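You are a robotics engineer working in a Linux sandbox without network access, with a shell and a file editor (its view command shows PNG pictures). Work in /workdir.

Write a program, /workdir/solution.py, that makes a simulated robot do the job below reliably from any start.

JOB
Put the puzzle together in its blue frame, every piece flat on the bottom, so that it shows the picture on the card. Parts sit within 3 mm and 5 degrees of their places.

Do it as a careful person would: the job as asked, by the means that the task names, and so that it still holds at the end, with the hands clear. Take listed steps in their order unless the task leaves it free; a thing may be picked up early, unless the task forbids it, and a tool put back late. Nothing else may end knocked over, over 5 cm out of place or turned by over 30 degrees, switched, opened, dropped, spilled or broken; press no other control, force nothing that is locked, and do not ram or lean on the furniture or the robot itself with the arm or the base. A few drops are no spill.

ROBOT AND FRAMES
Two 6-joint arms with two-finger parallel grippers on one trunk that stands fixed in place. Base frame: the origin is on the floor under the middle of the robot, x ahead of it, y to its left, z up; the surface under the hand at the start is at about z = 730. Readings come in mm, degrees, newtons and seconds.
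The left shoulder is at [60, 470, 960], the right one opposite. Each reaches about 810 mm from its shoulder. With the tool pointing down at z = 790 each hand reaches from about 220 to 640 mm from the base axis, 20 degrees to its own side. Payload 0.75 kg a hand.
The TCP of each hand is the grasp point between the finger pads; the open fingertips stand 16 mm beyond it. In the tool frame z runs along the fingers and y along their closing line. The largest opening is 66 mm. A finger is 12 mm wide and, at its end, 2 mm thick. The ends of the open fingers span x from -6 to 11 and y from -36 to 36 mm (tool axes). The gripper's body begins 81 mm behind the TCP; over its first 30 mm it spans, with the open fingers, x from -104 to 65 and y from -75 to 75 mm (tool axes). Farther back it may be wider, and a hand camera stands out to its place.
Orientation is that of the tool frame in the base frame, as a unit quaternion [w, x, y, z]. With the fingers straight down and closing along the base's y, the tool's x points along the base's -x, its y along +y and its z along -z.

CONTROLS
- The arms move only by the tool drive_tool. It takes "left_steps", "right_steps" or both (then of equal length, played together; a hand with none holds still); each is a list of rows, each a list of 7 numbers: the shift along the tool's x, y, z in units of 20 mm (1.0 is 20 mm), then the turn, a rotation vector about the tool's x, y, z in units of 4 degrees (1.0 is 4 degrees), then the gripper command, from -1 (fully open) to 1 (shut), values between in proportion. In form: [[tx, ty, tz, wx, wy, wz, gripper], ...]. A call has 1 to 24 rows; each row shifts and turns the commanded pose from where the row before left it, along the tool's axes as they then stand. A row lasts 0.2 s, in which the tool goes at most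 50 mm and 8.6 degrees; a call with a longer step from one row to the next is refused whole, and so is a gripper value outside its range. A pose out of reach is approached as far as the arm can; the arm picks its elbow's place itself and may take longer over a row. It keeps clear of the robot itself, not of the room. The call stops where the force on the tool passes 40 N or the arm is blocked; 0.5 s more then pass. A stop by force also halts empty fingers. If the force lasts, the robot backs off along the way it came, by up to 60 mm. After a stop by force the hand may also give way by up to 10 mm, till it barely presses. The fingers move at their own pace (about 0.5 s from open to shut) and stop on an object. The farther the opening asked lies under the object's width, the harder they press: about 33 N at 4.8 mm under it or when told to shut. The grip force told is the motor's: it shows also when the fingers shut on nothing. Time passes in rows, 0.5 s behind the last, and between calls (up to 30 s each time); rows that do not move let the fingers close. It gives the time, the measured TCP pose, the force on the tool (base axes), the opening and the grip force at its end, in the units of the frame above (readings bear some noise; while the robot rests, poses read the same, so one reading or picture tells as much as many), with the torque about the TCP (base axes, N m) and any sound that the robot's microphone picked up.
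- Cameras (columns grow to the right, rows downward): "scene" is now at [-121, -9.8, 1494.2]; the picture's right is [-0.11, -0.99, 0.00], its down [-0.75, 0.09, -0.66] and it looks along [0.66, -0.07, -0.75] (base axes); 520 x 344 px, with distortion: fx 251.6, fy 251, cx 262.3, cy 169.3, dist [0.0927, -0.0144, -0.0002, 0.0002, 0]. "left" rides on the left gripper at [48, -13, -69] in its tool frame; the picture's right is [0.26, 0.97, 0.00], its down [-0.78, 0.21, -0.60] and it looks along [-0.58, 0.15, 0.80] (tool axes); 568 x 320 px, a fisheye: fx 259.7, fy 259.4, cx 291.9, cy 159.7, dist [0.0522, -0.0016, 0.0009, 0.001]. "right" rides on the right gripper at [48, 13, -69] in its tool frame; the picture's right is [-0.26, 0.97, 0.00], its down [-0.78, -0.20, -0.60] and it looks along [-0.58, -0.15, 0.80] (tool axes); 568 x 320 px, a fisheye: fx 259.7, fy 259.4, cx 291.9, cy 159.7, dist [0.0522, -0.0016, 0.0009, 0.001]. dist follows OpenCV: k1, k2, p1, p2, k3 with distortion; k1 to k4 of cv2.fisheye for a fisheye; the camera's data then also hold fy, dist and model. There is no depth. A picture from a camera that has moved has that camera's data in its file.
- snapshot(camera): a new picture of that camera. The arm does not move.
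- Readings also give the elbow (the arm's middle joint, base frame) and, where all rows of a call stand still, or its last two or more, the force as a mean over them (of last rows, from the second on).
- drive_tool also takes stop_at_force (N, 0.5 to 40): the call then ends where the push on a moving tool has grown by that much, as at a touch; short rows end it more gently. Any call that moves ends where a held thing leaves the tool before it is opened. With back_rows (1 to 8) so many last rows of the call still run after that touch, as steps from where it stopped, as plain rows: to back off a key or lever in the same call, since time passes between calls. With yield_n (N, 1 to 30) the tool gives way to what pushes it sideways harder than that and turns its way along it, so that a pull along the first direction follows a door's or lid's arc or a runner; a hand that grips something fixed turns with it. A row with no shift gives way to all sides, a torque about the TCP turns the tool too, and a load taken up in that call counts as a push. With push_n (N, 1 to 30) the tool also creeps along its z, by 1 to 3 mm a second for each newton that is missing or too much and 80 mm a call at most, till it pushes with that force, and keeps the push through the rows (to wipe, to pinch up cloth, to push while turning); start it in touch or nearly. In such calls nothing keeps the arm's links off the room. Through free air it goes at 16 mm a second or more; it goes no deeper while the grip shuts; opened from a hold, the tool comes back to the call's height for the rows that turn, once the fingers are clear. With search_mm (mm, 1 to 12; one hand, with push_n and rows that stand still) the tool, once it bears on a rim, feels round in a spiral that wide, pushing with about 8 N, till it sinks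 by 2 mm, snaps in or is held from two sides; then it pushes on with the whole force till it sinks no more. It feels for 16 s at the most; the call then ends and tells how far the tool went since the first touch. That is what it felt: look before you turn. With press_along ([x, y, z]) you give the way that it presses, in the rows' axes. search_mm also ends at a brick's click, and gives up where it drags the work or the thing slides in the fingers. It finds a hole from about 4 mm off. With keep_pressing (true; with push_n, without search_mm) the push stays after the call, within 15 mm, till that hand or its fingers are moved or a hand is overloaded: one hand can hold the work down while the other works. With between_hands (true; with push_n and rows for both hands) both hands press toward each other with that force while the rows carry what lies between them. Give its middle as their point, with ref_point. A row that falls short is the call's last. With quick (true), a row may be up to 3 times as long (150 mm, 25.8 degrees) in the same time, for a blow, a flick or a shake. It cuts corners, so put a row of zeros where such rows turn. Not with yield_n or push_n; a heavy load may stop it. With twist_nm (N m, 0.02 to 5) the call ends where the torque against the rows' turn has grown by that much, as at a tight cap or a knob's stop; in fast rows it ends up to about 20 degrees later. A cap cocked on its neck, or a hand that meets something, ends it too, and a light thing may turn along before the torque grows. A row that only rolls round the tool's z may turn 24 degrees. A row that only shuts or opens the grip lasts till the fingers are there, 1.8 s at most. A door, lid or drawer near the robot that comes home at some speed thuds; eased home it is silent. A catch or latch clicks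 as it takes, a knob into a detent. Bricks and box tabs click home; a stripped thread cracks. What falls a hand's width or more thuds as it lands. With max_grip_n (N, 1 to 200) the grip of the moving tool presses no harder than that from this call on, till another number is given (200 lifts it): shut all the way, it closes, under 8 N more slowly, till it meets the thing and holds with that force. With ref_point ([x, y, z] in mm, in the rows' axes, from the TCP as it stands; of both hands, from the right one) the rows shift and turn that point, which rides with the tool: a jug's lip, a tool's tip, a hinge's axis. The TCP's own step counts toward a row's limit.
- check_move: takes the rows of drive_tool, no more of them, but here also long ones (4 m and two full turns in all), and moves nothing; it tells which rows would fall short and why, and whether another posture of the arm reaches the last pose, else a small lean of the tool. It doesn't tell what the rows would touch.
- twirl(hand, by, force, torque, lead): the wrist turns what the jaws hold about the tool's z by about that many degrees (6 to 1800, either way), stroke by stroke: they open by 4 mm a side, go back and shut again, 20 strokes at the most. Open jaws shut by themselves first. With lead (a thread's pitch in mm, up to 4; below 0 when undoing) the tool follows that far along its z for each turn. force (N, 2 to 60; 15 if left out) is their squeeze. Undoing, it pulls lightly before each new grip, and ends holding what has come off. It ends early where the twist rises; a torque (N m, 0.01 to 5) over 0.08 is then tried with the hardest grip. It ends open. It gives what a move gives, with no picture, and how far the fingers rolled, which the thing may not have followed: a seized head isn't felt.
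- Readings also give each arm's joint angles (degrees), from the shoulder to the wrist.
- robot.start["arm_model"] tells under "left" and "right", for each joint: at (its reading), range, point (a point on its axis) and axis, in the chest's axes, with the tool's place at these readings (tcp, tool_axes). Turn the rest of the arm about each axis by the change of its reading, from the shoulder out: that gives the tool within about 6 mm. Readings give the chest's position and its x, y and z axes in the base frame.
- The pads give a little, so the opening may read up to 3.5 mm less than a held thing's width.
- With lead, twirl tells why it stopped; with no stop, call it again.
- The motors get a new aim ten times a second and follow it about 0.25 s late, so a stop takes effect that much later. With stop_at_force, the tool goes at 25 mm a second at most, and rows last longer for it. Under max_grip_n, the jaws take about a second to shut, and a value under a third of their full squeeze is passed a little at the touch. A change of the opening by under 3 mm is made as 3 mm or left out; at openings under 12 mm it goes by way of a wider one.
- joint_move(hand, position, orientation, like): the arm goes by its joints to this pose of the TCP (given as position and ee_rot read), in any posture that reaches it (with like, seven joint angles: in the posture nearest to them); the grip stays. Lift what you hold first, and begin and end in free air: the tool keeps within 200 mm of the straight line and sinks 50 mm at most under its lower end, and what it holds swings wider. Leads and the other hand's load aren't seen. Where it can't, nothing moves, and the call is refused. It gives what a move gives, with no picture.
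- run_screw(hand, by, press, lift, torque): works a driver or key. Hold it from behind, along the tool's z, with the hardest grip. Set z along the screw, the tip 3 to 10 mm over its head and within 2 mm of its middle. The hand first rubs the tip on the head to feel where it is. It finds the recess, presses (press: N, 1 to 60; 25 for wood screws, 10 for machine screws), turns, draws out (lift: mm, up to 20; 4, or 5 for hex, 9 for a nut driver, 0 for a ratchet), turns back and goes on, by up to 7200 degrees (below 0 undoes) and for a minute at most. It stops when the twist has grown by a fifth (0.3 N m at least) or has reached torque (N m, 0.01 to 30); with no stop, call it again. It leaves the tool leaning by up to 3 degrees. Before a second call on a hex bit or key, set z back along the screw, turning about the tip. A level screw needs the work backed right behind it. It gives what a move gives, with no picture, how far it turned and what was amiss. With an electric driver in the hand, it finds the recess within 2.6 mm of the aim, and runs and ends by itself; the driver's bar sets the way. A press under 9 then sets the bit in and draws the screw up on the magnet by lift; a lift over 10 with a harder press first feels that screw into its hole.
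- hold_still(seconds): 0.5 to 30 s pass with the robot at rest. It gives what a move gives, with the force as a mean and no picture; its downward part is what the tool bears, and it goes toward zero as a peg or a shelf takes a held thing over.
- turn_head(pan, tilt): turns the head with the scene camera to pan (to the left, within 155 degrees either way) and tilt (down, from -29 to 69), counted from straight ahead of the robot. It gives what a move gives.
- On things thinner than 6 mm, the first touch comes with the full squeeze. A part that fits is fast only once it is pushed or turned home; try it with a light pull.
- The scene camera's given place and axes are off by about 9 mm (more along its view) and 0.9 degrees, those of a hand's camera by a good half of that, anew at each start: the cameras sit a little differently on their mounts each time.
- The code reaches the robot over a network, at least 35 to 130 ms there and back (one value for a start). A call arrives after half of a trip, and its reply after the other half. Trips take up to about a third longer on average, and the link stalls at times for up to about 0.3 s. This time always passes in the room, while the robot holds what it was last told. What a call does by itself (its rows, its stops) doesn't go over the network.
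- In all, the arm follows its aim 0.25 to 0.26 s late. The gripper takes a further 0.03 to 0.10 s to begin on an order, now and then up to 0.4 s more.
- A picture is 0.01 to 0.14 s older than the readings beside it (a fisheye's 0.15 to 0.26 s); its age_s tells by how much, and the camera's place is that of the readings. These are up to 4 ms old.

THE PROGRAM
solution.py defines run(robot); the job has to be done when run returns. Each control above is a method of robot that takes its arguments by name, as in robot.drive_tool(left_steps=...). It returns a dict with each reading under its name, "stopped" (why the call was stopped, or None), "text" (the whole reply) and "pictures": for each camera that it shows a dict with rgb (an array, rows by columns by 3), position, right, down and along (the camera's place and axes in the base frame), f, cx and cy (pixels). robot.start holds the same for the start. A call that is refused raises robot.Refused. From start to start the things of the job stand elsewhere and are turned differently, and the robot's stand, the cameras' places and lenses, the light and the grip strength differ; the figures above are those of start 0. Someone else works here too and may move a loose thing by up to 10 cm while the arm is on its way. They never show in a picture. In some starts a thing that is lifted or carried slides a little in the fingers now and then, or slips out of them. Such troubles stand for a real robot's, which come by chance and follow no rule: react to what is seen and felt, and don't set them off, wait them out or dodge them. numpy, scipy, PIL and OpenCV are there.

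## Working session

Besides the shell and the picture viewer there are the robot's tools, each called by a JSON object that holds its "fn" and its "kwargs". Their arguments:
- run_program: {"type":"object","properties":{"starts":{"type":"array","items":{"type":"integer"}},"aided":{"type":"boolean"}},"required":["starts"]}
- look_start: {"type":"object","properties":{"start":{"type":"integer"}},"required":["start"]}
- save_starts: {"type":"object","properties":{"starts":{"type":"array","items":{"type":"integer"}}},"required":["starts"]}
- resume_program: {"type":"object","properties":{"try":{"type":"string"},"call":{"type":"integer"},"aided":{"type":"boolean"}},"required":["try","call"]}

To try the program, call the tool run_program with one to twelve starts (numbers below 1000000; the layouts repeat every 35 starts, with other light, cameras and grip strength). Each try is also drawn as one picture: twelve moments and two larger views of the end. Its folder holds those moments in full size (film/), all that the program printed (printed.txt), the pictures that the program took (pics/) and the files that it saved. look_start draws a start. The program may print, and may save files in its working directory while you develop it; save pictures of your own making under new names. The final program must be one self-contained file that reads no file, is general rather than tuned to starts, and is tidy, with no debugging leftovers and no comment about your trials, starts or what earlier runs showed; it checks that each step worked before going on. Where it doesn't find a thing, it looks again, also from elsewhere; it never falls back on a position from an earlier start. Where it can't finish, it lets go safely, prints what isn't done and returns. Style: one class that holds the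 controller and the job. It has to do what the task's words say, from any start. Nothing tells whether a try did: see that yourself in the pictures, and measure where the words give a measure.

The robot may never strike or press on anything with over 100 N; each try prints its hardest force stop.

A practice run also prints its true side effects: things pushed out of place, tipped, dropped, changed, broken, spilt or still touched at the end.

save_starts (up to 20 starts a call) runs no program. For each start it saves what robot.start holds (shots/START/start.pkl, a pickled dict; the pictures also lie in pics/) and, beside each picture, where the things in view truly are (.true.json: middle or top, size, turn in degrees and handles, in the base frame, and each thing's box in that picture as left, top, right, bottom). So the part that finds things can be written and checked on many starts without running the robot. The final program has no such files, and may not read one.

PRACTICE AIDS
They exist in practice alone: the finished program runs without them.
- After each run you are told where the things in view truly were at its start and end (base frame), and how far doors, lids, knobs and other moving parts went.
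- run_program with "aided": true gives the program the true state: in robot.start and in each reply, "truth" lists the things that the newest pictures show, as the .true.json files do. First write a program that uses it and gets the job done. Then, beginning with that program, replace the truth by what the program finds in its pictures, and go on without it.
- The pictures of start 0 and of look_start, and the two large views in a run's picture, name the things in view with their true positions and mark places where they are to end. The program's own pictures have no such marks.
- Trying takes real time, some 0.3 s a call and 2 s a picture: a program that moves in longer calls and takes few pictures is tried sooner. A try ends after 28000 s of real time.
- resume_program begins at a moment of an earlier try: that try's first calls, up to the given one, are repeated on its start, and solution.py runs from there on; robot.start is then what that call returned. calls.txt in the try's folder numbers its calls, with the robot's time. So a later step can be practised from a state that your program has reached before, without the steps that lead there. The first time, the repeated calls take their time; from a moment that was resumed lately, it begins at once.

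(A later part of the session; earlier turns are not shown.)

```bash
cd /workdir/dev; wc -l src/*.py; cat src/00_head.py
```

```text
  395 src/00_head.py
  174 src/10_motion.py
  257 src/20_vision.py
  193 src/30_survey.py
  128 src/40_plan.py
  270 src/50_hands.py
  182 src/60_job.py
   27 src/dbg.py
 1626 total
"""Assemble the harbour jigsaw in its blue frame, with two arms and their hand cameras.

Lengths are in mm and angles in degrees; a pose is a 4 x 4 matrix. The puzzle's axes start in the
middle of the finished picture's face: x to its right, y to its top, z up. Every piece is modelled
in these axes, so a piece is in its place when its pose equals the frame's.
"""
import itertools
import re
from types import SimpleNamespace

import cv2
import numpy as np
from scipy.ndimage import gaussian_filter1d
from scipy.optimize import least_squares
from scipy.spatial.transform import Rotation

# The arms.
SHOULDERS = {"left": np.array([60.0, 470.0, 960.0]), "right": np.array([60.0, -470.0, 960.0])}
UPPER_ARM, FOREARM, WRIST_TO_TCP, ELBOW_KINK = 305.9, 300.0, 199.7, 11.3
JOINT_RANGES = np.array([(-120, -50, 14, -115, 9, -171), (120, 70, 160, 115, 118, 171)])
TIP = np.array([3.0, 0.0, 16.0])  # midway between the fingers' ends, in the tool's axes
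FULL_OPENING = 66.0
PLATFORM_FRONT, PLATFORM_TOP = 160.0, 845.0  # the deck that carries the arms
HAND_BODY = np.array([(x, y, z) for xs, half, zs in (((-5, 11), 36, (16,)), ((40, 75), 35, (-55, -100)),
                                                    ((-104, 65), 75, (-81, -130)), ((-50, 50), 50, (-200,)))
                      for x in xs for y in (-half, half) for z in zs], float)

# The cut. Pieces are numbered from the bottom left, row by row.
CUTS_X, CUTS_Y = (-100, -53, 1, 49, 100), (-75, -27, 26, 75)
KNOBS_Y = ((-56, -46, -51), (4.5, 4.5, -3), (53, 53, 55.5))  # per row, on the upright cuts
KNOBS_X = ((-74, -21, 30, 72), (-81.5, -31, 30, 69.5))  # per column, on the level cuts
KNOB_RADIUS, KNOB_REACH, KNOB_NECK, HALF_GAP = 6.6, 6.92, 4.85, 0.4
THICKNESS = 16.0
PIECES, RIM = range(12), 12  # the parts of the puzzle

# The frame, the board under it and the card.
RIM_OUTER, RIM_WIDTH, RIM_Z = np.array([118, 93]), 17.5, -8.7
FRAME_BLUE = (60, 100, 170)
BOARD_Z = -21.7
FACE_HEIGHT = 760.5  # of the finished puzzle over the floor, roughly
CARD_SCALE, CARD_LEAN, CARD_HEIGHT, CARD_TOP = 1.38, 29.0, 850.0, 955.0
CARRY_HEIGHT = 800.0
DETOUR_COST = 2.5  # of putting a piece down to grip it anew, in the planner's measure
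MOST_MOVES = 45
ORDER = (8, 9, 10, 11, 4, 5, 6, 7, 0, 1, 2, 3)


def turn(axis, angle):
    """Rotation matrix about the axis "x", "y" or "z"."""
    c, s = np.cos(np.radians(angle)), np.sin(np.radians(angle))
    if axis == "x":
        return np.array([[1, 0, 0], [0, c, -s], [0, s, c]])
    if axis == "y":
        return np.array([[c, 0, s], [0, 1, 0], [-s, 0, c]])
    return np.array([[c, -s, 0], [s, c, 0], [0, 0, 1]])


def pose(position=(0, 0, 0), rotation=np.eye(3)):
    matrix = np.eye(4)
    matrix[:3, :3], matrix[:3, 3] = rotation, position
    return matrix


def inverse(matrix):
    return pose(-matrix[:3, :3].T @ matrix[:3, 3], matrix[:3, :3].T)


def apply(matrix, points):
    return np.asarray(points, float) @ matrix[:3, :3].T + matrix[:3, 3]


def raised(matrix, height):
    return pose((0, 0, height)) @ matrix


def nudge(change, centre):
    """The pose that shifts by change[:3] and turns by change[3:] about a centre."""
    rotation = cv2.Rodrigues(np.radians(np.asarray(change[3:], float)))[0]
    return pose(centre - rotation @ centre + change[:3], rotation)


def change_of(matrix, centre):
    """The shift and turn that nudge() would need to make this pose."""
    angles = Rotation.from_matrix(matrix[:3, :3]).as_rotvec(degrees=True)
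    return np.r_[apply(matrix, centre) - centre, angles]


def unit(vectors):
    return vectors / (np.linalg.norm(vectors, axis=-1, keepdims=True) + 1e-12)


def grid(*axes):
    return np.stack(np.meshgrid(*axes, indexing="ij"), -1).reshape(-1, len(axes))


def sample(image, pixels, outside=0):
    pixels = np.asarray(pixels, np.float32)
    return cv2.remap(image, pixels[..., 0], pixels[..., 1], cv2.INTER_LINEAR,
                     borderValue=(outside,) * 4)


def chroma(rgb):
    """Two colour coordinates, blue to red and purple to green, that shade leaves unchanged."""
    rgb = np.asarray(rgb, np.float32)
    red, green, blue = rgb[..., 0], rgb[..., 1], rgb[..., 2]
    total = red + green + blue + 20
    return np.stack([(red - blue) / total, 0.58 * (2 * green - red - blue) / total], -1)


def likeness(seen, expected):
    """From 1 down to 0: how well a chroma fits the expected one, which glare may have paled."""
    share = (seen * expected).sum(-1) / ((expected ** 2).sum(-1) + 1e-6)
    miss = seen - np.clip(share, 0.45, 1.3)[..., None] * expected
    return np.exp(-(miss ** 2).sum(-1) / 0.09 ** 2)


def oval(x, y, half_x, half_y):
    angles = np.linspace(0, 2 * np.pi, 64, endpoint=False)
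    return np.c_[x + half_x * np.cos(angles), y + half_y * np.sin(angles)]


def box(left, bottom, right, top):
    return np.array([(left, bottom), (right, bottom), (right, top), (left, top)], float)


def harbour_shapes():
    """The picture as coloured polygons from back to front, to be laid over sky and sea."""
    white, red, yellow = (250, 250, 250), (220, 48, 42), (250, 205, 30)
    orange, brown = (248, 145, 28), (80, 55, 40)
    shapes = [(None, box(-100, -75, 100, -12)),
              ((132, 102, 178), [(-100, -12), (-14, -12), (-32, 10.8), (-56, 4.4), (-80, 14.9),
                                 (-100, 5.8)]),
              (yellow, oval(-73.5, 48.05, 10.6, 10.6))]
    along = np.linspace(0, 20, 21)
    swell = np.c_[along, -1.1 * np.sin(0.6 * along)]
    wave = np.r_[swell - (0, 0.5), swell[::-1] + (0, 0.5)]
    shapes += [(white, wave + start) for start in (
        (-86, -21), (-62, -33), (12, -39), (-88, -51), (-64, -63), (-14, -57), (10, -69), (-12, -27))]
    ray = np.array([(12, -2.3), (22.3, 0), (12, 2.3)])
    shapes += [(orange, ray @ turn("z", angle)[:2, :2] + (-73.5, 48.05))
               for angle in range(0, 360, 30)]
    shapes += [(white, oval(*cloud)) for cloud in (
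        (-34, 55.5, 9.1, 6.9), (-23, 60, 10.9, 8.4), (-12, 54.7, 9.1, 6.9),
        (84, 21, 7.1, 5.4), (93, 24, 9, 6.9))]
    shapes += [(colour, oval(28, 52.4, half, 17.9)) for colour, half in (
        (red, 17), (yellow, 12.8), (red, 8.3), (yellow, 4))]
    shapes += [((140, 85, 42), box(24, 20.3, 32.1, 27)),
               ((82, 172, 72), [(20, -75), (100, -75), (100, -24), (76, -18), (50, -24), (32, -45)]),
               ((240, 215, 145), [(8, -75), (48, -75), (40.2, -63), (26, -54)])]
    for stripe in range(6):
        levels = np.array([stripe, stripe + 1]) / 6
        (top, bottom), (upper, lower) = 40.25 - 70.4 * levels, 6.45 + 3.65 * levels
        shapes.append((red if stripe % 2 else white, [(68 - lower, bottom), (68 + lower, bottom),
                                                    (68 + upper, top), (68 - upper, top)]))
    shapes += [((255, 228, 50), box(63, 40.25, 73.15, 49.3)),
               ((52, 52, 68), [(60, 49.3), (76, 49.3), (68.1, 60)])]
    shapes += [((205, 48, 35), [(-48.1, -48.3), (-9, -48.3), (-0.2, -34.5), (-55.8, -34.5)]),
               (brown, box(-28.5, -34.5, -27.4, 30)),
               ((255, 250, 235), [(-26.1, -30.1), (2.5, -30.1), (-26.1, 28.3)]),
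               ((250, 162, 28), [(-53.1, -30.1), (-29.8, -30.1), (-29.8, 18.3)]),
               (orange, oval(-78, -56.25, 12, 6.9)),
               (orange, [(-69.6, -56.25), (-57.7, -63), (-57.7, -49.5)]),
               (brown, oval(-84.5, -54.9, 1.25, 1.25))]
    for x, y in ((80, -42), (60, -51), (86, -61.4)):
        shapes += [((212, 62, 160), oval(x + 3.4 * np.cos(angle), y + 3.4 * np.sin(angle), 2.25, 2.25))
                   for angle in np.arange(6) * np.pi / 3]
        shapes.append(((255, 218, 60), oval(x, y, 1.9, 1.9)))
    return [(colour, np.array(corners, float)) for colour, corners in shapes]


def paint(image, corners, colour):
    """Fill a polygon on an image of the puzzle, which has 8 pixels to the mm."""
    pixels = (corners * (8, -8) + (799.5, 599.5)) * 16
    cv2.fillPoly(image, [np.round(pixels).astype(np.int32)], colour, shift=4)
    return image


def painted(image, points):
    """What an image of the puzzle holds at these points."""
    pixels = np.round(points[..., :2] * (8, -8) + (799.5, 599.5)).astype(int)
    columns, rows = np.clip(pixels[..., 0], 0, 1599), np.clip(pixels[..., 1], 0, 1199)
    return image[rows, columns].astype(np.float32)


def harbour_picture():
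    picture = np.zeros((1200, 1600, 3), np.uint8)
    picture[:696] = np.linspace((110, 185, 240), (225, 240, 245), 696)[:, None]
    picture[696:] = np.linspace((50, 160, 205), (25, 85, 170), 504)[:, None]
    for colour, corners in harbour_shapes():
        if colour:
            paint(picture, corners, colour)
    return picture


def piece_sides(piece):
    """The bottom, right, top and left side of a piece.

    Each is (outward normal, distance of the cut along it, joint). The joint is None on the border,
    else (its point on the cut, 1 for a knob or -1 for a socket, the neighbouring piece).
    """
    row, column = divmod(piece, 4)
    (left, right), (bottom, top) = CUTS_X[column:column + 2], CUTS_Y[row:row + 2]
    sideways = -1 if (row + column) % 2 else 1
    joints = (((KNOBS_X[row - 1][column], bottom), -sideways, piece - 4) if row > 0 else None,
              ((right, KNOBS_Y[row][column]), sideways, piece + 1) if column < 3 else None,
              ((KNOBS_X[row][column], top), -sideways, piece + 4) if row < 2 else None,
              ((left, KNOBS_Y[row][column - 1]), sideways, piece - 1) if column > 0 else None)
    normals = np.array([(0.0, -1.0), (1.0, 0.0), (0.0, 1.0), (-1.0, 0.0)])
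    return list(zip(normals, (-bottom, right, top, -left), joints))


def piece_outline(piece):
    """The piece's outline as an anticlockwise polygon."""
    sides, corners = piece_sides(piece), []
    for (normal, distance, joint), (ahead, end, _) in zip(sides, sides[1:] + sides[:1]):
        if joint:
            point, kind, _ = joint
            radius, neck = KNOB_RADIUS - kind * HALF_GAP, KNOB_NECK - kind * HALF_GAP
            arc = np.linspace(-1, 1, 41)[:, None] * (np.pi - np.arcsin(neck / radius))
            foot = point - HALF_GAP * normal
            head = (point + radius * np.sin(arc) * ahead
                    + kind * (KNOB_REACH + radius * np.cos(arc)) * normal)
            corners += [foot - neck * ahead, *head, foot + neck * ahead]
        corners.append((distance - HALF_GAP) * normal + (end - HALF_GAP) * ahead)
    return np.array(corners)


def along_polygon(corners, spacing):
    """Evenly spaced points on an anticlockwise polygon, and the outward normals there."""
    closed = np.r_[corners, corners[:1]]
    lengths = np.r_[0, np.cumsum(np.linalg.norm(np.diff(closed, axis=0), axis=1))]
    stops = np.arange(spacing / 2, lengths[-1], spacing)
    before, points, after = (np.stack([np.interp(stops + shift, lengths, closed[:, axis])
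                                       for axis in (0, 1)], -1) for shift in (-0.8, 0, 0.8))
    smooth = (unit(points - before) * unit(after - points)).sum(1) > 0.95
    return points[smooth], unit(after - before)[smooth, ::-1] * (1, -1)


def make_edges(points, normals, inner, outer=None, z=0.0):
    """Edge samples: place, direction, outward normal and the chroma on either side.

    The outer chroma is NaN on an outline, where anything may lie beside the edge.
    """
    count = len(points)
    edges = np.zeros(count, [("point", float, 3), ("ahead", float, 3), ("normal", float, 3),
                             ("inner", float, 2), ("outer", float, 2), ("part", int)])
    edges["point"], edges["normal"] = np.c_[points, np.full(count, z)], np.c_[normals, np.zeros(count)]
    edges["ahead"] = np.cross((0, 0, 1), edges["normal"])
    edges["inner"], edges["outer"] = chroma(inner), np.nan if outer is None else chroma(outer)
    return edges


def moved(edges, matrix):
    edges = edges.copy()
    edges["point"] = apply(matrix, edges["point"])
    for field in ("ahead", "normal"):
        edges[field] = edges[field] @ matrix[:3, :3].T
    return edges


def even_colour(picture, points, normals):
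    """The colour just beside edge points, and whether it stays the same a little further on."""
    aside = normals[:, ::-1] * (1, -1)
    near = painted(picture, points + 0.3 * normals)
    others = [painted(picture, points + out * normals + side * aside)
              for out, side in ((0.9, 0), (1.5, 0), (0.7, 0.9), (0.7, -0.9))]
    return near, np.abs(others - near).max((0, 2)) < 12


def picture_edges(picture):
    """The clean colour edges inside the picture."""
    edges = []
    for _, corners in harbour_shapes():
        points, normals = along_polygon(corners, 1.5)
        inner, even_inside = even_colour(picture, points, -normals)
        outer, even_outside = even_colour(picture, points, normals)
        keep = even_inside & even_outside & (np.abs(inner - outer).max(1) > 45)
        edges.append(make_edges(points[keep], normals[keep], inner[keep], outer[keep]))
    return np.concatenate(edges)


def piece_model(piece, picture, inside_edges):
    outline = piece_outline(piece)
    mask = paint(np.zeros(picture.shape[:2], np.uint8), outline, 1)
    points, normals = along_polygon(outline, 1.5)
    colour, even = even_colour(picture, points, -normals)
    own = painted(cv2.erode(mask, np.ones((25, 25)), borderValue=0), inside_edges["point"]) > 0
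    edges = np.r_[make_edges(points[even], normals[even], colour[even]), inside_edges[own]]
    edges["part"] = piece
    row, column = divmod(piece, 4)
    return SimpleNamespace(
        outline=np.c_[outline, np.zeros(len(outline))], mask=mask, edges=edges,
        shallow_grips=piece_grips(piece, 5.5), deep_grips=piece_grips(piece, 9.0),
        centre=np.array([np.mean(CUTS_X[column:column + 2]), np.mean(CUTS_Y[row:row + 2]), 0]))


def forward(hand, joints):
    """The tool's pose at these joint angles."""
    waist = turn("z", joints[0])
    forearm = waist @ turn("y", joints[1] + joints[2] - 90)
    tool = forearm @ turn("x", joints[3]) @ turn("y", joints[4]) @ turn("x", joints[5]) @ turn("y", 90)
    upper = waist @ turn("y", joints[1] + ELBOW_KINK)[:, 2]
    return pose(SHOULDERS[hand] + UPPER_ARM * upper + FOREARM * forearm[:, 0]
                + WRIST_TO_TCP * tool[:, 2], tool)


def backward(hand, tool):
    """The joint angles for a pose of the tool; the arm is stretched straight if it is too far."""
    wrist = tool[:3, 3] - WRIST_TO_TCP * tool[:3, 2] - SHOULDERS[hand]
    radius, distance = np.hypot(*wrist[:2]), np.linalg.norm(wrist)
    bend = (UPPER_ARM ** 2 + distance ** 2 - FOREARM ** 2) / (2 * UPPER_ARM * distance)
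    upper = np.arctan2(radius, wrist[2]) - np.arccos(min(bend, 1))
    dip = np.degrees(np.arctan2(UPPER_ARM * np.cos(upper) - wrist[2],
                                radius - UPPER_ARM * np.sin(upper)))
    waist, shoulder = np.degrees(np.arctan2(wrist[1], wrist[0])), np.degrees(upper) - ELBOW_KINK
    rest = (turn("z", waist) @ turn("y", dip)).T @ tool[:3, :3] @ turn("y", -90)
    wrist_joints = np.degrees([np.arctan2(rest[1, 0], -rest[2, 0]),
                               np.arccos(np.clip(rest[0, 0], -1, 1)),
                               np.arctan2(rest[0, 1], rest[0, 2])])
    return np.r_[waist, shoulder, dip + 90 - shoulder, wrist_joints]


def dead_band(joints):
    """How far each joint's aim has to come back before the joint follows it the other way."""
    return np.array([0.28, 1.0 + max(joints[1] - 35, 0) / 28, 0.7, 0.24, 0.4, 0.2])


def project(view, points):
    """The pixels at which a fisheye view shows these points."""
    local = apply(inverse(view.camera), points)
    radius = np.hypot(local[..., 0], local[..., 1]) + 1e-9
    angle = np.arctan2(radius, local[..., 2])
    scale = angle * np.polyval(view.distortion, np.minimum(angle, 1.5) ** 2) / radius
    return view.middle + view.focal * scale[..., None] * local[..., :2]


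def finger_line(edge, opening, side, lengths):
    """Points on a finger's edge, in the tool's axes, at these distances from its start."""
    start, slope = {"end": ((7.8, 0, 16), (-1, 0, 0)),
                    "back": ((-1.9, 0, 16), (-0.355, 0.097, -1)),
                    "front": ((7.8, 2.28, 16), (0.208, 0.417, -1))}[edge]
    return (np.add(start, (0, opening / 2, 0)) + np.outer(lengths, slope)) * (1, side, 1)


def finger_edges(opening):
    """The fingers' silhouette near their ends."""
    parts = []
    for side in (1, -1):
        for edge, lengths, outward in (("end", np.linspace(1.5, 8.2, 10), (0, 0, 1)),
                                       ("back", np.linspace(2, 32, 16), (-1, 0, 0)),
                                       ("front", np.linspace(2, 25, 16), (0.3, side, 0))):
            points = finger_line(edge, opening, side, lengths)
            edges = make_edges(points[:, :2], points[:, :2], (1, 1, 1))
            edges["point"], edges["ahead"], edges["normal"] = points, unit(points[1] - points[0]), outward
            parts.append(edges)
    return np.concatenate(parts)


def colour_features(hue):
    """Blue, warm and green channels that are about zero on the board, the table and bare card."""
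    warmth, green = hue[..., 0], hue[..., 1]
    features = np.stack([np.maximum(0.03 - warmth, 0), np.maximum(warmth - 0.27, 0),
                         green - np.clip(green, -0.04, 0.06)], -1)
    return np.tanh(features * 4).astype(np.float32)


def upright(heading, lean=0.0):
    """The tool pointing down with its camera on the side `heading`; lean tips it that way."""
    return turn("z", heading) @ turn("x", 180) @ turn("y", lean)


def piece_grips(piece, depth):
    """Ways to pinch a piece by the top of two flat sides, beside its knobs and sockets."""
    sides, grips = piece_sides(piece), []
    for first in (0, 1):
        (across, far, joint), (_, near, other) = sides[first], sides[first + 2]
        along, end, start = sides[first + 1][0], sides[first + 1][1], -sides[first - 1][1]
        joints = [each for each in (joint, other) if each]
        knobs = any(kind > 0 for _, kind, _ in joints)
        offsets = np.arange(0, (end - start) / 2 - 5, 0.5)
        for direction in (1, -1):
            clear = [offset for offset in offsets * direction
                     if all(abs((start + end) / 2 + offset - along @ point) >= (17.5 if knobs else 11)
                            for point, _, _ in joints)]
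            if not clear:
                continue
            spot = across * (far - near) / 2 + along * ((start + end) / 2 + clear[0])
            for facing, lean in itertools.product((along, -along), (-15, 0, 10, 18, 25, 31, 36)):
                rotation = upright(np.degrees(np.arctan2(facing[1], facing[0])), lean)
                tip = np.r_[spot, 5 * abs(np.sin(np.radians(lean))) - depth]
                cost = (abs(clear[0]) / 10 + 2 * knobs + (clear[0] * facing @ along < 0) * 0.3
                        + (abs(lean - 7) / 18) ** 2 + 2 * (lean < 0))
                grips.append(SimpleNamespace(tool=pose(tip - rotation @ TIP, rotation), facing=facing,
                                             width=far + near - 2 * HALF_GAP, cost=cost))
    return grips
```

```bash
cd /workdir/dev; cat src/10_motion.py src/20_vision.py
```

```text
class PuzzleJob:
    """The controller of both arms, what their cameras make out, and the job's steps."""

    def __init__(self, robot):
        self.robot = robot
        self.picture = harbour_picture()
        self.inside_edges = picture_edges(self.picture)
        self.models = [piece_model(piece, self.picture, self.inside_edges) for piece in PIECES]
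        self.rim_edges = make_edges(*along_polygon(box(*-RIM_OUTER, *RIM_OUTER), 2), FRAME_BLUE, z=RIM_Z)
        self.rim_edges["part"] = RIM
        self.templates = self.make_templates()
        self.frame = None  # its pose, level
        self.puzzle = None  # its pose as the arm at work sees it from close by
        self.card = None  # the pose of its picture
        self.loose = {}  # piece: where it was last seen, and how surely
        self.placed = {}  # piece: its pose in the frame
        self.failures = []  # grips that didn't work
        self.arms = {hand: SimpleNamespace(
            hand=hand, offsets=np.zeros(6), lead=np.full(6, 0.25), command=-1.0, tints=[], held=None,
            parked=False) for hand in SHOULDERS}
        self.take_readings(robot.start)
        for arm in self.arms.values():
            arm.aim = arm.joints.copy()
            shot = robot.start["pictures"][arm.hand]
            axes = np.array([shot["right"], shot["down"], shot["along"]]).T
            camera = pose(shot["position"], Rotation.from_matrix(axes).as_matrix())
            arm.mount = inverse(self.tool(arm)) @ camera

    # ---- Moving the arms ----

    def take_readings(self, reply):
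        for hand, arm in self.arms.items():
            rotation = Rotation.from_quat(np.roll(reply[f"{hand}_ee_rot"], -1)).as_matrix()
            arm.joints = backward(hand, pose(reply[f"{hand}_position"], rotation))
            arm.opening = reply[f"{hand}_gripper_width"]

    def tool(self, arm):
        """Where the tool truly is: the readings, less the joints' estimated errors."""
        return forward(arm.hand, arm.joints + arm.offsets)

    def drive(self, arm, aims, rest=1):
        """Lead the commanded pose through these joint aims. False if the arm was stopped."""
        poses = [forward(arm.hand, joints) for joints in [arm.aim, *aims]]
        rows = self.rows_between(poses, arm.command) + [[0] * 6 + [arm.command]] * rest
        for first in range(0, len(rows), 24):
            reply = self.robot.drive_tool(**{f"{arm.hand}_steps": rows[first:first + 24]})
            self.take_readings(reply)
            if reply["stopped"] or "short" in reply["text"]:
                arm.aim = arm.joints.copy()
                return False
        arm.aim = aims[-1] if aims else arm.aim
        return True

    @staticmethod
    def rows_between(poses, command):
        steps = [change_of(inverse(a) @ b, np.zeros(3)) for a, b in zip(poses, poses[1:])]
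        return [[*(step[:3] / 20).tolist(), *(step[3:] / 4).tolist(), command] for step in steps]

    def set_opening(self, arm, opening):
        arm.command = float(np.clip(1 - 2 * opening / FULL_OPENING, -1, 1))
        self.drive(arm, [], rest=2)

    def step(self, arm, goal, pace=12.0, learn=0.5):
        """A short straight move to a true pose, allowing for the friction in each joint.

        arm.lead is how far an aim has to be ahead of a joint that turns forward. It learns from a
        share of what the move missed, which should be none where the hand may touch something.
        """
        target = backward(arm.hand, goal) - arm.offsets
        needed = target - arm.joints
        heading = np.sign(needed) * (abs(needed) > (0.02, 0.06, 0.05, 0.06, 0.06, 0.15))
        start = arm.joints + arm.lead + (heading - 1) / 2 * dead_band(target)
        change = change_of(goal @ inverse(self.tool(arm)), goal[:3, 3])
        count = int(max(np.linalg.norm(change[:3]) / pace, np.linalg.norm(change[3:]) / 4)) + 1
        finished = self.drive(arm, [start + needed * part / count for part in range(1, count + 1)])
        arm.lead = arm.lead + learn * finished * np.clip(target - arm.joints, -0.8, 0.8)
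        return finished

    def clearance(self, tool):
        """How far the hand stays from the card."""
        body = apply(tool, HAND_BODY)
        if self.card is None:
            return max(body[:, 2].min() - CARD_TOP, 500 - body[:, 0].max())
        local = apply(inverse(self.card), body)
        return max(body[:, 2].min() - CARD_TOP, local[:, 2].min(),
                   local[:, 0].min() - 155, -155 - local[:, 0].max())

    def reachable(self, hand, tool, margin):
        """The joint angles for a pose if they keep a margin from their limits, else None."""
        joints = backward(hand, tool)
        room = np.r_[joints - JOINT_RANGES[0], JOINT_RANGES[1] - joints + self.arms[hand].offsets]
        return joints if room.min() > margin else None

    def leg(self, hand, start, end):
        """Joint angles that take the fingertips straight from pose to pose, or None."""
        first, last = backward(hand, start), backward(hand, end)
        tips = apply(start, TIP), apply(end, TIP)
        swing = np.linalg.norm(change_of(end @ inverse(start), TIP)[3:])
        count = int(max(np.linalg.norm(tips[1] - tips[0]) / 35, swing / 7)) + 1
        least_room = min(10, self.clearance(start), self.clearance(end)) - 1
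        while True:
            tools = [start]
            for part in np.arange(1, count + 1) / count:
                rotation = forward(hand, first + part * (last - first))[:3, :3]
                tools.append(pose(tips[0] + part * (tips[1] - tips[0]) - rotation @ TIP, rotation))
            rows = np.array(self.rows_between(tools, 0))
            if np.linalg.norm(rows[:, 3:6], axis=1).max() < 1.8:
                break
            count += 1 + count // 8
        path = [self.reachable(hand, tool, 1.0) for tool in tools[1:]]
        blocked = any(joints is None for joints in path)
        return None if blocked or min(map(self.clearance, tools)) < least_room else path

    def route(self, hand, start, goal):
        """A path that rises clear of the pieces, crosses over and comes down, or None."""
        def above(tool, height):
            return raised(tool, max(0.0, height - apply(tool, TIP)[2]))

        def drawn_in(tool):
            joints = backward(hand, tool)
            joints[1:5] = 20, 95, 0, 65
            return forward(hand, joints)

        up, over = above(start, CARRY_HEIGHT), above(goal, CARRY_HEIGHT)
        for detour in ([], [above(up, 880), above(over, 880)], [drawn_in(goal)],
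                       [drawn_in(start), drawn_in(goal)]):
            stops = [start, up, *detour, over, goal]
            legs = [self.leg(hand, a, b) for a, b in zip(stops, stops[1:]) if not np.allclose(a, b)]
            if all(legs):
                return [joints for leg in legs for joints in leg]
        return None

    def travel(self, arm, goal):
        """Take the tool to a true pose, with the other arm out of the way."""
        self.make_way(arm)
        arm.parked = False
        return self.follow(arm, self.route(arm.hand, self.tool(arm), goal))

    def make_way(self, arm):
        for other in self.arms.values():
            if other is not arm and not other.parked:
                self.park(other)

    def follow(self, arm, path):
        if not path:
            return path is not None
        path = np.array([arm.joints] + [joints - arm.offsets for joints in path])
        aims, heading = [], np.zeros(6)
        for joints, change in zip(path[1:], np.diff(path, axis=0)):
            heading = np.where(abs(change) > 0.05, np.sign(change), heading)
            aims.append(joints + arm.lead + (heading - 1) / 2 * dead_band(joints))
        finished = self.drive(arm, aims)
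        arm.lead = np.clip(arm.lead + 0.7 * finished * (path[-1] - arm.joints), -2.5, 2.5)
        return finished

    def park(self, arm):
        joints = np.array([-8 if arm.hand == "left" else -12, 0, 95, 0, 80, 0], float)
        joints[5] = np.clip(arm.joints[5], -100, 100)
        goal = forward(arm.hand, joints)
        arm.parked = self.follow(arm, self.route(arm.hand, self.tool(arm), goal))

    def viewpoints(self, arm, target, distance, leans):
        """Reachable tool poses whose camera has a point in clear view, by heading and lean."""
        sight = np.array([-np.sin(np.radians(17)), 0, np.cos(np.radians(17))])
        found = {}
        for heading, lean in itertools.product(range(-180, 180, 45), leans):
            rotation = upright(heading, lean)
            tool = pose(target - rotation @ (arm.mount[:3, 3] + distance * sight), rotation)
            if (self.reachable(arm.hand, tool, 8.0) is not None and self.clearance(tool) > 20
                    and apply(tool, HAND_BODY)[:, 0].min() > 175):
                found[heading, lean] = tool
        return found

    # ---- Reading the pictures ----

    def look(self, arm):
        """A new view from the arm's camera, with its colour cast taken out."""
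        shot = self.robot.snapshot(camera=arm.hand)["pictures"][arm.hand]
        return self.make_view(arm, shot)

    def make_view(self, arm, shot):
        rgb = np.asarray(shot["rgb"], np.float32)
        pixels = rgb[::4, ::4].reshape(-1, 3)
        hue = chroma(pixels)
        plain = ((pixels.min(1) > 120) & (pixels.max(1) < 250)
                 & (abs(hue[:, 0] - 0.05) < 0.09) & (abs(hue[:, 1]) < 0.05))
        if plain.sum() > 500 and len(arm.tints) < 12:
            arm.tints.append(np.median(unit(pixels[plain]), 0) / unit(np.array([1.06, 1.02, 0.92])))
        if arm.tints:
            rgb = rgb / np.median(arm.tints, 0).astype(np.float32)
        view = SimpleNamespace(
            arm=arm, shot=shot, rgb=rgb, hue=chroma(rgb), joints=arm.joints, camera=self.tool(arm) @ arm.mount,
            middle=np.array([shot["cx"], shot["cy"]]), focal=np.array([shot["f"], shot["fy"]]),
            distortion=np.r_[np.asarray(shot["dist"])[3::-1], 1])
        view.free = np.zeros(rgb.shape[:2], np.uint8)
        cv2.circle(view.free, tuple(view.middle.astype(int).tolist()), 285, 1, -1)
        lengths = np.arange(0, 81, 5)
        for side in (1, -1):
            outline = np.r_[finger_line("front", arm.opening, side, lengths[::-1]),
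                            finger_line("back", arm.opening, side, lengths)]
            self.hide(view, project(view, apply(self.tool(arm), outline)))
        return view

    @staticmethod
    def hide(view, pixels):
        """Mark a polygon of the view, with a small border, as not to be read."""
        polygon = [np.round(pixels).astype(np.int32)]
        view.free = view.free.copy()
        cv2.fillPoly(view.free, polygon, 0)
        cv2.polylines(view.free, polygon, True, 0, 5)

    @staticmethod
    def colour_edges(profile, slope, edges):
        """How well each step along the search lines passes from the inner to the outer colour."""
        hue = chroma(profile)
        inside, outside = np.roll(hue, 4, 1), np.roll(hue, -4, 1)
        inner, outer = edges["inner"][:, None], edges["outer"][:, None]
        differs = 1 - np.exp(-((inside - outside) ** 2).sum(-1) / 0.08 ** 2)
        strength = np.linalg.norm(slope, axis=2) + abs(slope[..., 0] - slope[..., 2])
        fits = np.where(np.isnan(outer[..., 0]), differs, likeness(outside, np.nan_to_num(outer)))
        return strength, likeness(inside, inner) * fits

    @staticmethod
    def dark_edges(profile, slope, edges):
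        """How well each step along the search lines passes from a dark finger to the light."""
        return np.maximum(slope.mean(2), 0), np.roll(profile.max(2), 5, 1) < 100

    def find_edges(self, view, edges, reach, judge):
        """For each modelled edge: its pixel, the direction across it, and the seen edge's offset."""
        pixels = project(view, edges["point"])
        across = unit(project(view, edges["point"] + 0.1 * edges["ahead"]) - pixels)[:, ::-1] * (1, -1)
        outward = project(view, edges["point"] + 0.1 * edges["normal"]) - pixels
        across *= np.sign((across * outward).sum(1, keepdims=True))
        steps = np.arange(-reach - 4, reach + 4.1, 0.5)
        lines = pixels[:, None] + steps[:, None] * across[:, None]
        profile = sample(view.rgb, lines)
        strength, fits = judge(profile, 2 * gaussian_filter1d(profile, 1.4, axis=1, order=1), edges)
        free = sample(view.free, lines) > 0
        peak = (strength >= np.roll(strength, 1, 1)) & (strength >= np.roll(strength, -1, 1))
        score = np.minimum(strength, 60) * fits * peak * np.roll(free, 3, 1) * np.roll(free, -3, 1)
        score *= (abs(steps) <= reach) * np.exp(-0.5 * (steps / reach) ** 2)
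        row, best = np.arange(len(edges)), np.clip(score.argmax(1), 1, len(steps) - 2)
        before, top, after = (strength[row, best + shift] for shift in (-1, 0, 1))
        offsets = steps[best] + 0.25 * (before - after) / np.minimum(before - 2 * top + after, -1e-6)
        found = (score[row, best] > 4) & (fits[row, best] > 0.25)
        return pixels, across, np.where(found, offsets, np.nan), free[:, len(steps) // 2]

    def fit(self, view, edges, start, freedom, reaches, judge=None, play=None):
        """Move a model from a pose till its edges lie on the view's.

        freedom: how far it may plausibly shift and turn, in its own axes. reaches: the search
        widths in pixels, from coarse to fine. play: how far each of its parts may slide and turn
        by itself. The result has the pose, the slides, the number and the share of visible edge
        samples that fit, and how uncertain the pose remains.
        """
        def points_at(values):
            slides = values[6:].reshape(-1, 3)[parts] if play else np.zeros((1, 3))
            return apply(start @ nudge(values[:6], centre),
                         edges["point"] + slides * (1, 1, 0) + slides[:, 2:] * levers)

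        labels, parts = np.unique(edges["part"], return_inverse=True)
        centre = edges["point"].mean(0)
        middles = np.array([edges["point"][edges["part"] == label].mean(0) for label in labels])
        levers = np.radians(np.cross((0, 0, 1), edges["point"] - middles[parts]))
        stiffness = np.diag(1 / np.r_[freedom, np.tile(play or (), len(labels))] ** 2)
        change = np.zeros(len(stiffness))
        for reach in reaches:
            placed = moved(edges, start @ nudge(change[:6], centre))
            placed["point"] = points = points_at(change)
            pixels, across, offsets, free = self.find_edges(view, placed, reach, judge or self.colour_edges)
            gradients = np.stack([((project(view, points + 0.01 * axis) - pixels) * across).sum(1)
                                  for axis in np.eye(3)], 1)
            slopes = np.stack([((points_at(change + 0.01 * axis) - points) * gradients).sum(1)
                               for axis in np.eye(len(change))], 1) * 1e4
            slopes, offsets = slopes[~np.isnan(offsets)], offsets[~np.isnan(offsets)]
            noise, update = max(0.35, reach / 5), np.zeros(len(change))
            for loosen in (3, 2, 1.5, 1, 1, 1):
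                misses = offsets - slopes @ update
                weights = 0.15 / (noise ** 2 + (misses / loosen) ** 2)
                information = slopes.T @ (slopes * weights[:, None]) + stiffness
                update = np.linalg.solve(information, slopes.T @ (offsets * weights) - stiffness @ change)
            change = change + update
        count = int((abs(offsets - slopes @ update) < 0.7).sum())
        slides = {label: nudge((x, y, 0, 0, 0, yaw), middle)
                  for label, middle, (x, y, yaw) in zip(labels, middles, change[6:].reshape(-1, 3))}
        return SimpleNamespace(pose=start @ nudge(change[:6], centre), slides=slides, count=count,
                               support=count / max(free.sum(), min(0.3 * len(edges), 100)),
                               doubt=np.sqrt(np.diag(np.linalg.inv(information))[:6]))

    @staticmethod
    def best_pose(view, features, points, expected, poses):
        """Among many poses of a model, the one where the view best agrees with its colours."""
        expected = expected - expected.mean(0)
        features = cv2.GaussianBlur(features, (0, 0), 2.5).reshape(*view.free.shape, -1)
        features = features * view.free[..., None]
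        scores = []
        for first in range(0, len(poses), 2000):
            batch = poses[first:first + 2000]
            places = np.einsum("nij,kj->nki", batch[:, :3, :3], points) + batch[:, None, :3, 3]
            seen = sample(features, project(view, places)).reshape(len(batch), len(points), -1)
            scores.append((seen * expected).sum((1, 2)))
        return poses[np.concatenate(scores).argmax()]

    def find_frame(self, view, near, spread):
        """Search around a pose for the blue rim. The fit, or None."""
        rim, beside = (along_polygon(box(-100 - out, -75 - out, 100 + out, 75 + out), 16)[0]
                       for out in (9.5, 30))
        within = along_polygon(box(-88, -63, 88, 63), 16)[0]
        for piece in self.placed:
            within = within[painted(self.models[piece].mask, within) == 0]
        points = np.r_[rim, beside, within]
        expected = (np.arange(len(points)) < len(rim))[:, None] * 1.0
        shifts = np.arange(-spread, spread + 1, 10)
        poses = np.array([near @ pose((x, y, z), turn("z", yaw))
                          for yaw in range(-15, 16, 6) for z in (-20, 0, 20)
                          for x, y in grid(shifts, shifts)])
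        start = self.best_pose(view, colour_features(view.hue)[..., 0],
                               np.c_[points, np.full(len(points), RIM_Z)], expected, poses)
        fit = self.fit(view, self.landmarks(view, start), start, (30, 30, 30, 6, 6, 6), (16, 12, 8, 5, 3, 2))
        return fit if fit.support > 0.35 and fit.doubt.max() < 1.0 else None

    def landmarks(self, view, frame):
        """The edges of the frame and of the pieces in it, in the puzzle's axes.

        Where the view shows the rim's outer wall, the frame's outline is the foot of that wall.
        """
        rim = self.rim_edges.copy()
        sight = apply(inverse(frame), view.camera[:3, 3]) - rim["point"]
        rim["point"][(sight * rim["normal"]).sum(1) > 0, 2] = BOARD_Z
        return np.concatenate([rim] + [moved(self.models[piece].edges, place)
                                       for piece, place in self.placed.items()])

    def find_card(self, view):
        """The pose of the card's picture, if the view shows the harbour on it, else None."""
        points = grid(np.linspace(-92, 92, 13), np.linspace(-68, 68, 10), [0])
        expected = colour_features(chroma(painted(cv2.blur(self.picture, (60, 60)), points)))
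        ahead, aside = self.frame[:2, 3]
        poses = np.array([pose((x, y, CARD_HEIGHT), turn("z", yaw - 90) @ turn("x", 90 - CARD_LEAN))
                          for yaw in range(-30, 31, 10) for x in np.arange(ahead + 200, ahead + 440, 15)
                          for y in np.arange(aside - 200, aside + 201, 12)])
        start = self.best_pose(view, colour_features(view.hue), points * CARD_SCALE, expected, poses)
        edges = self.inside_edges.copy()
        edges["point"] *= CARD_SCALE
        fit = self.fit(view, edges, start, (20, 20, 20, 4, 8, 3), (10, 8, 5, 3, 2))
        return fit.pose if fit.support > 0.3 else None

    def make_templates(self):
        """Every piece from above at 36 turns, 2.5 mm to the pixel: colours, and the area judged."""
        offsets = grid(np.arange(-18, 19), np.arange(-18, 19)) * 2.5
        features = colour_features(chroma(self.picture[::4, ::4]))
        colours, areas = [], []
        for model in self.models:
            mask = model.mask[::4, ::4]
            layers = np.dstack([features * mask[..., None], cv2.dilate(mask, np.ones((21, 21)))])
            layers = cv2.GaussianBlur(layers, (0, 0), 3, borderType=cv2.BORDER_CONSTANT)
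            for yaw in range(0, 360, 10):
                points = offsets @ turn("z", yaw)[:2, :2] + model.centre[:2]
                patch = sample(layers, (points * (2, -2) + (199.5, 149.5))[None])[0]
                distance = np.abs(points) - (100, 75)
                colours.append(patch[:, :3].T.ravel())
                areas.append(np.maximum(patch[:, 3], (distance.max(1) > -1) & (distance.max(1) < 5)
                                        & (np.abs(points - model.centre[:2]).max(1) < 32)))
        colours, areas = np.array(colours), np.array(areas, np.float32)
        return colours, areas, (colours.reshape(len(areas), 3, -1) ** 2).sum(1)

    def match_pieces(self, view, middle, half, pieces):
        """Where in an area the view looks like one of these pieces: (score, piece, pose), best first."""
        height = self.frame[2, 3] + BOARD_Z + THICKNESS - 2
        xs, ys = (np.arange(centre - size - 45, centre + size + 45, 2.5)
                  for centre, size in zip(middle, half))
        points = grid(xs, ys, [height]).reshape(len(xs), len(ys), 3)
        pixels = project(view, points)
        sight = view.camera[:3, 3] - points
        free = (sample(view.free, pixels) > 0) & (sight[..., 2] > 0.45 * np.linalg.norm(sight, axis=2))
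        overhang = points + sight * (PLATFORM_TOP - height) / max(sight[0, 0, 2], 100)
        free &= (overhang[..., 0] > PLATFORM_FRONT) & (points[..., 0] > PLATFORM_FRONT)
        free &= ~self.on_fixtures(points)
        blur = max(0.3, 250 / np.linalg.norm(view.camera[:3, 3] - (*middle, height)) - 0.4)
        features = sample(cv2.GaussianBlur(colour_features(view.hue), (0, 0), blur), pixels) * free[..., None]
        layers = np.dstack([features, (features ** 2).sum(2), free]).astype(np.float32)
        windows = np.lib.stride_tricks.sliding_window_view(layers, (37, 37), (0, 1))
        busy = cv2.blur(np.sqrt(layers[..., 3]), (13, 13))[18:-18, 18:-18]
        spots = np.argwhere((busy > 0.12) & (busy > 0.6 * cv2.dilate(busy, np.ones((13, 13)))))
        chosen = (np.array(pieces)[:, None] * 36 + np.arange(36)).ravel()
        colours, areas, energies = (part[chosen] for part in self.templates)
        scores = np.zeros((len(spots), len(chosen)), np.float32)
        for first in range(0, len(spots), 1000):
            patches = windows[tuple(spots[first:first + 1000].T)].reshape(-1, 5, 37 * 37)
            agreement = patches[:, :3].reshape(len(patches), -1) @ colours.T
            shown = patches[:, 4] @ energies.T / energies.sum(1)
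            norm = np.sqrt((patches[:, 3] @ areas.T + 2) * (shown * energies.sum(1) + 2))
            scores[first:first + 1000] = agreement / norm * np.minimum(1, 0.55 + 0.5 * shown)
        matches = []
        while scores.size and scores.max() > 0.66 and len(matches) < 30:
            spot, template = np.unravel_index(scores.argmax(), scores.shape)
            piece, yaw = divmod(int(chosen[template]), 36)
            place = pose(points[tuple(spots[spot] + 18)], turn("z", 10 * yaw))
            matches.append((float(scores[spot, template]), piece, place @ pose(-self.models[piece].centre)))
            near = np.linalg.norm(spots - spots[spot], axis=1) < 14
            rivals = scores[near]
            rivals[(rivals < scores[spot, template] - 0.06) | (chosen // 36 == piece)] = 0
            scores[near] = rivals
        return matches

    def on_fixtures(self, points):
        """Which points lie on the rim, on a piece in the frame, or at the card and behind it."""
        local = apply(inverse(self.frame), points)
        outside = (np.abs(local[..., :2]) - RIM_OUTER).max(-1)
        covered = (outside < 4) & (outside > -21)
        for piece in self.placed:
            covered |= (outside < 0) & (painted(self.models[piece].mask, local) > 0)
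        if self.card is not None:
            covered |= apply(inverse(self.card), points)[..., 2] < 5
        return covered

    def fit_piece(self, view, piece, start, coarse=True):
        """Fit a piece near a pose, trying tilted starts too if a level one doesn't do."""
        model = self.models[piece]
        scale = view.focal[0] / np.linalg.norm(apply(start, model.centre) - view.camera[:3, 3])
        reaches = [max(2.0, round(width * scale)) for width in (5, 3.5, 2, 1, 0.5)]
        best = None
        for tilt in ((0, 0), (13, 0), (-13, 0), (0, 13), (0, -13)):
            guess = start @ nudge((0, 0, 0, *tilt, 0), model.centre)
            fit = self.fit(view, model.edges, guess, (5, 5, 6, 5, 5, 6), reaches)
            if best is None or fit.support > best.support:
                best = fit
            if best.support > 0.7 or not coarse:
                break
        return best
```

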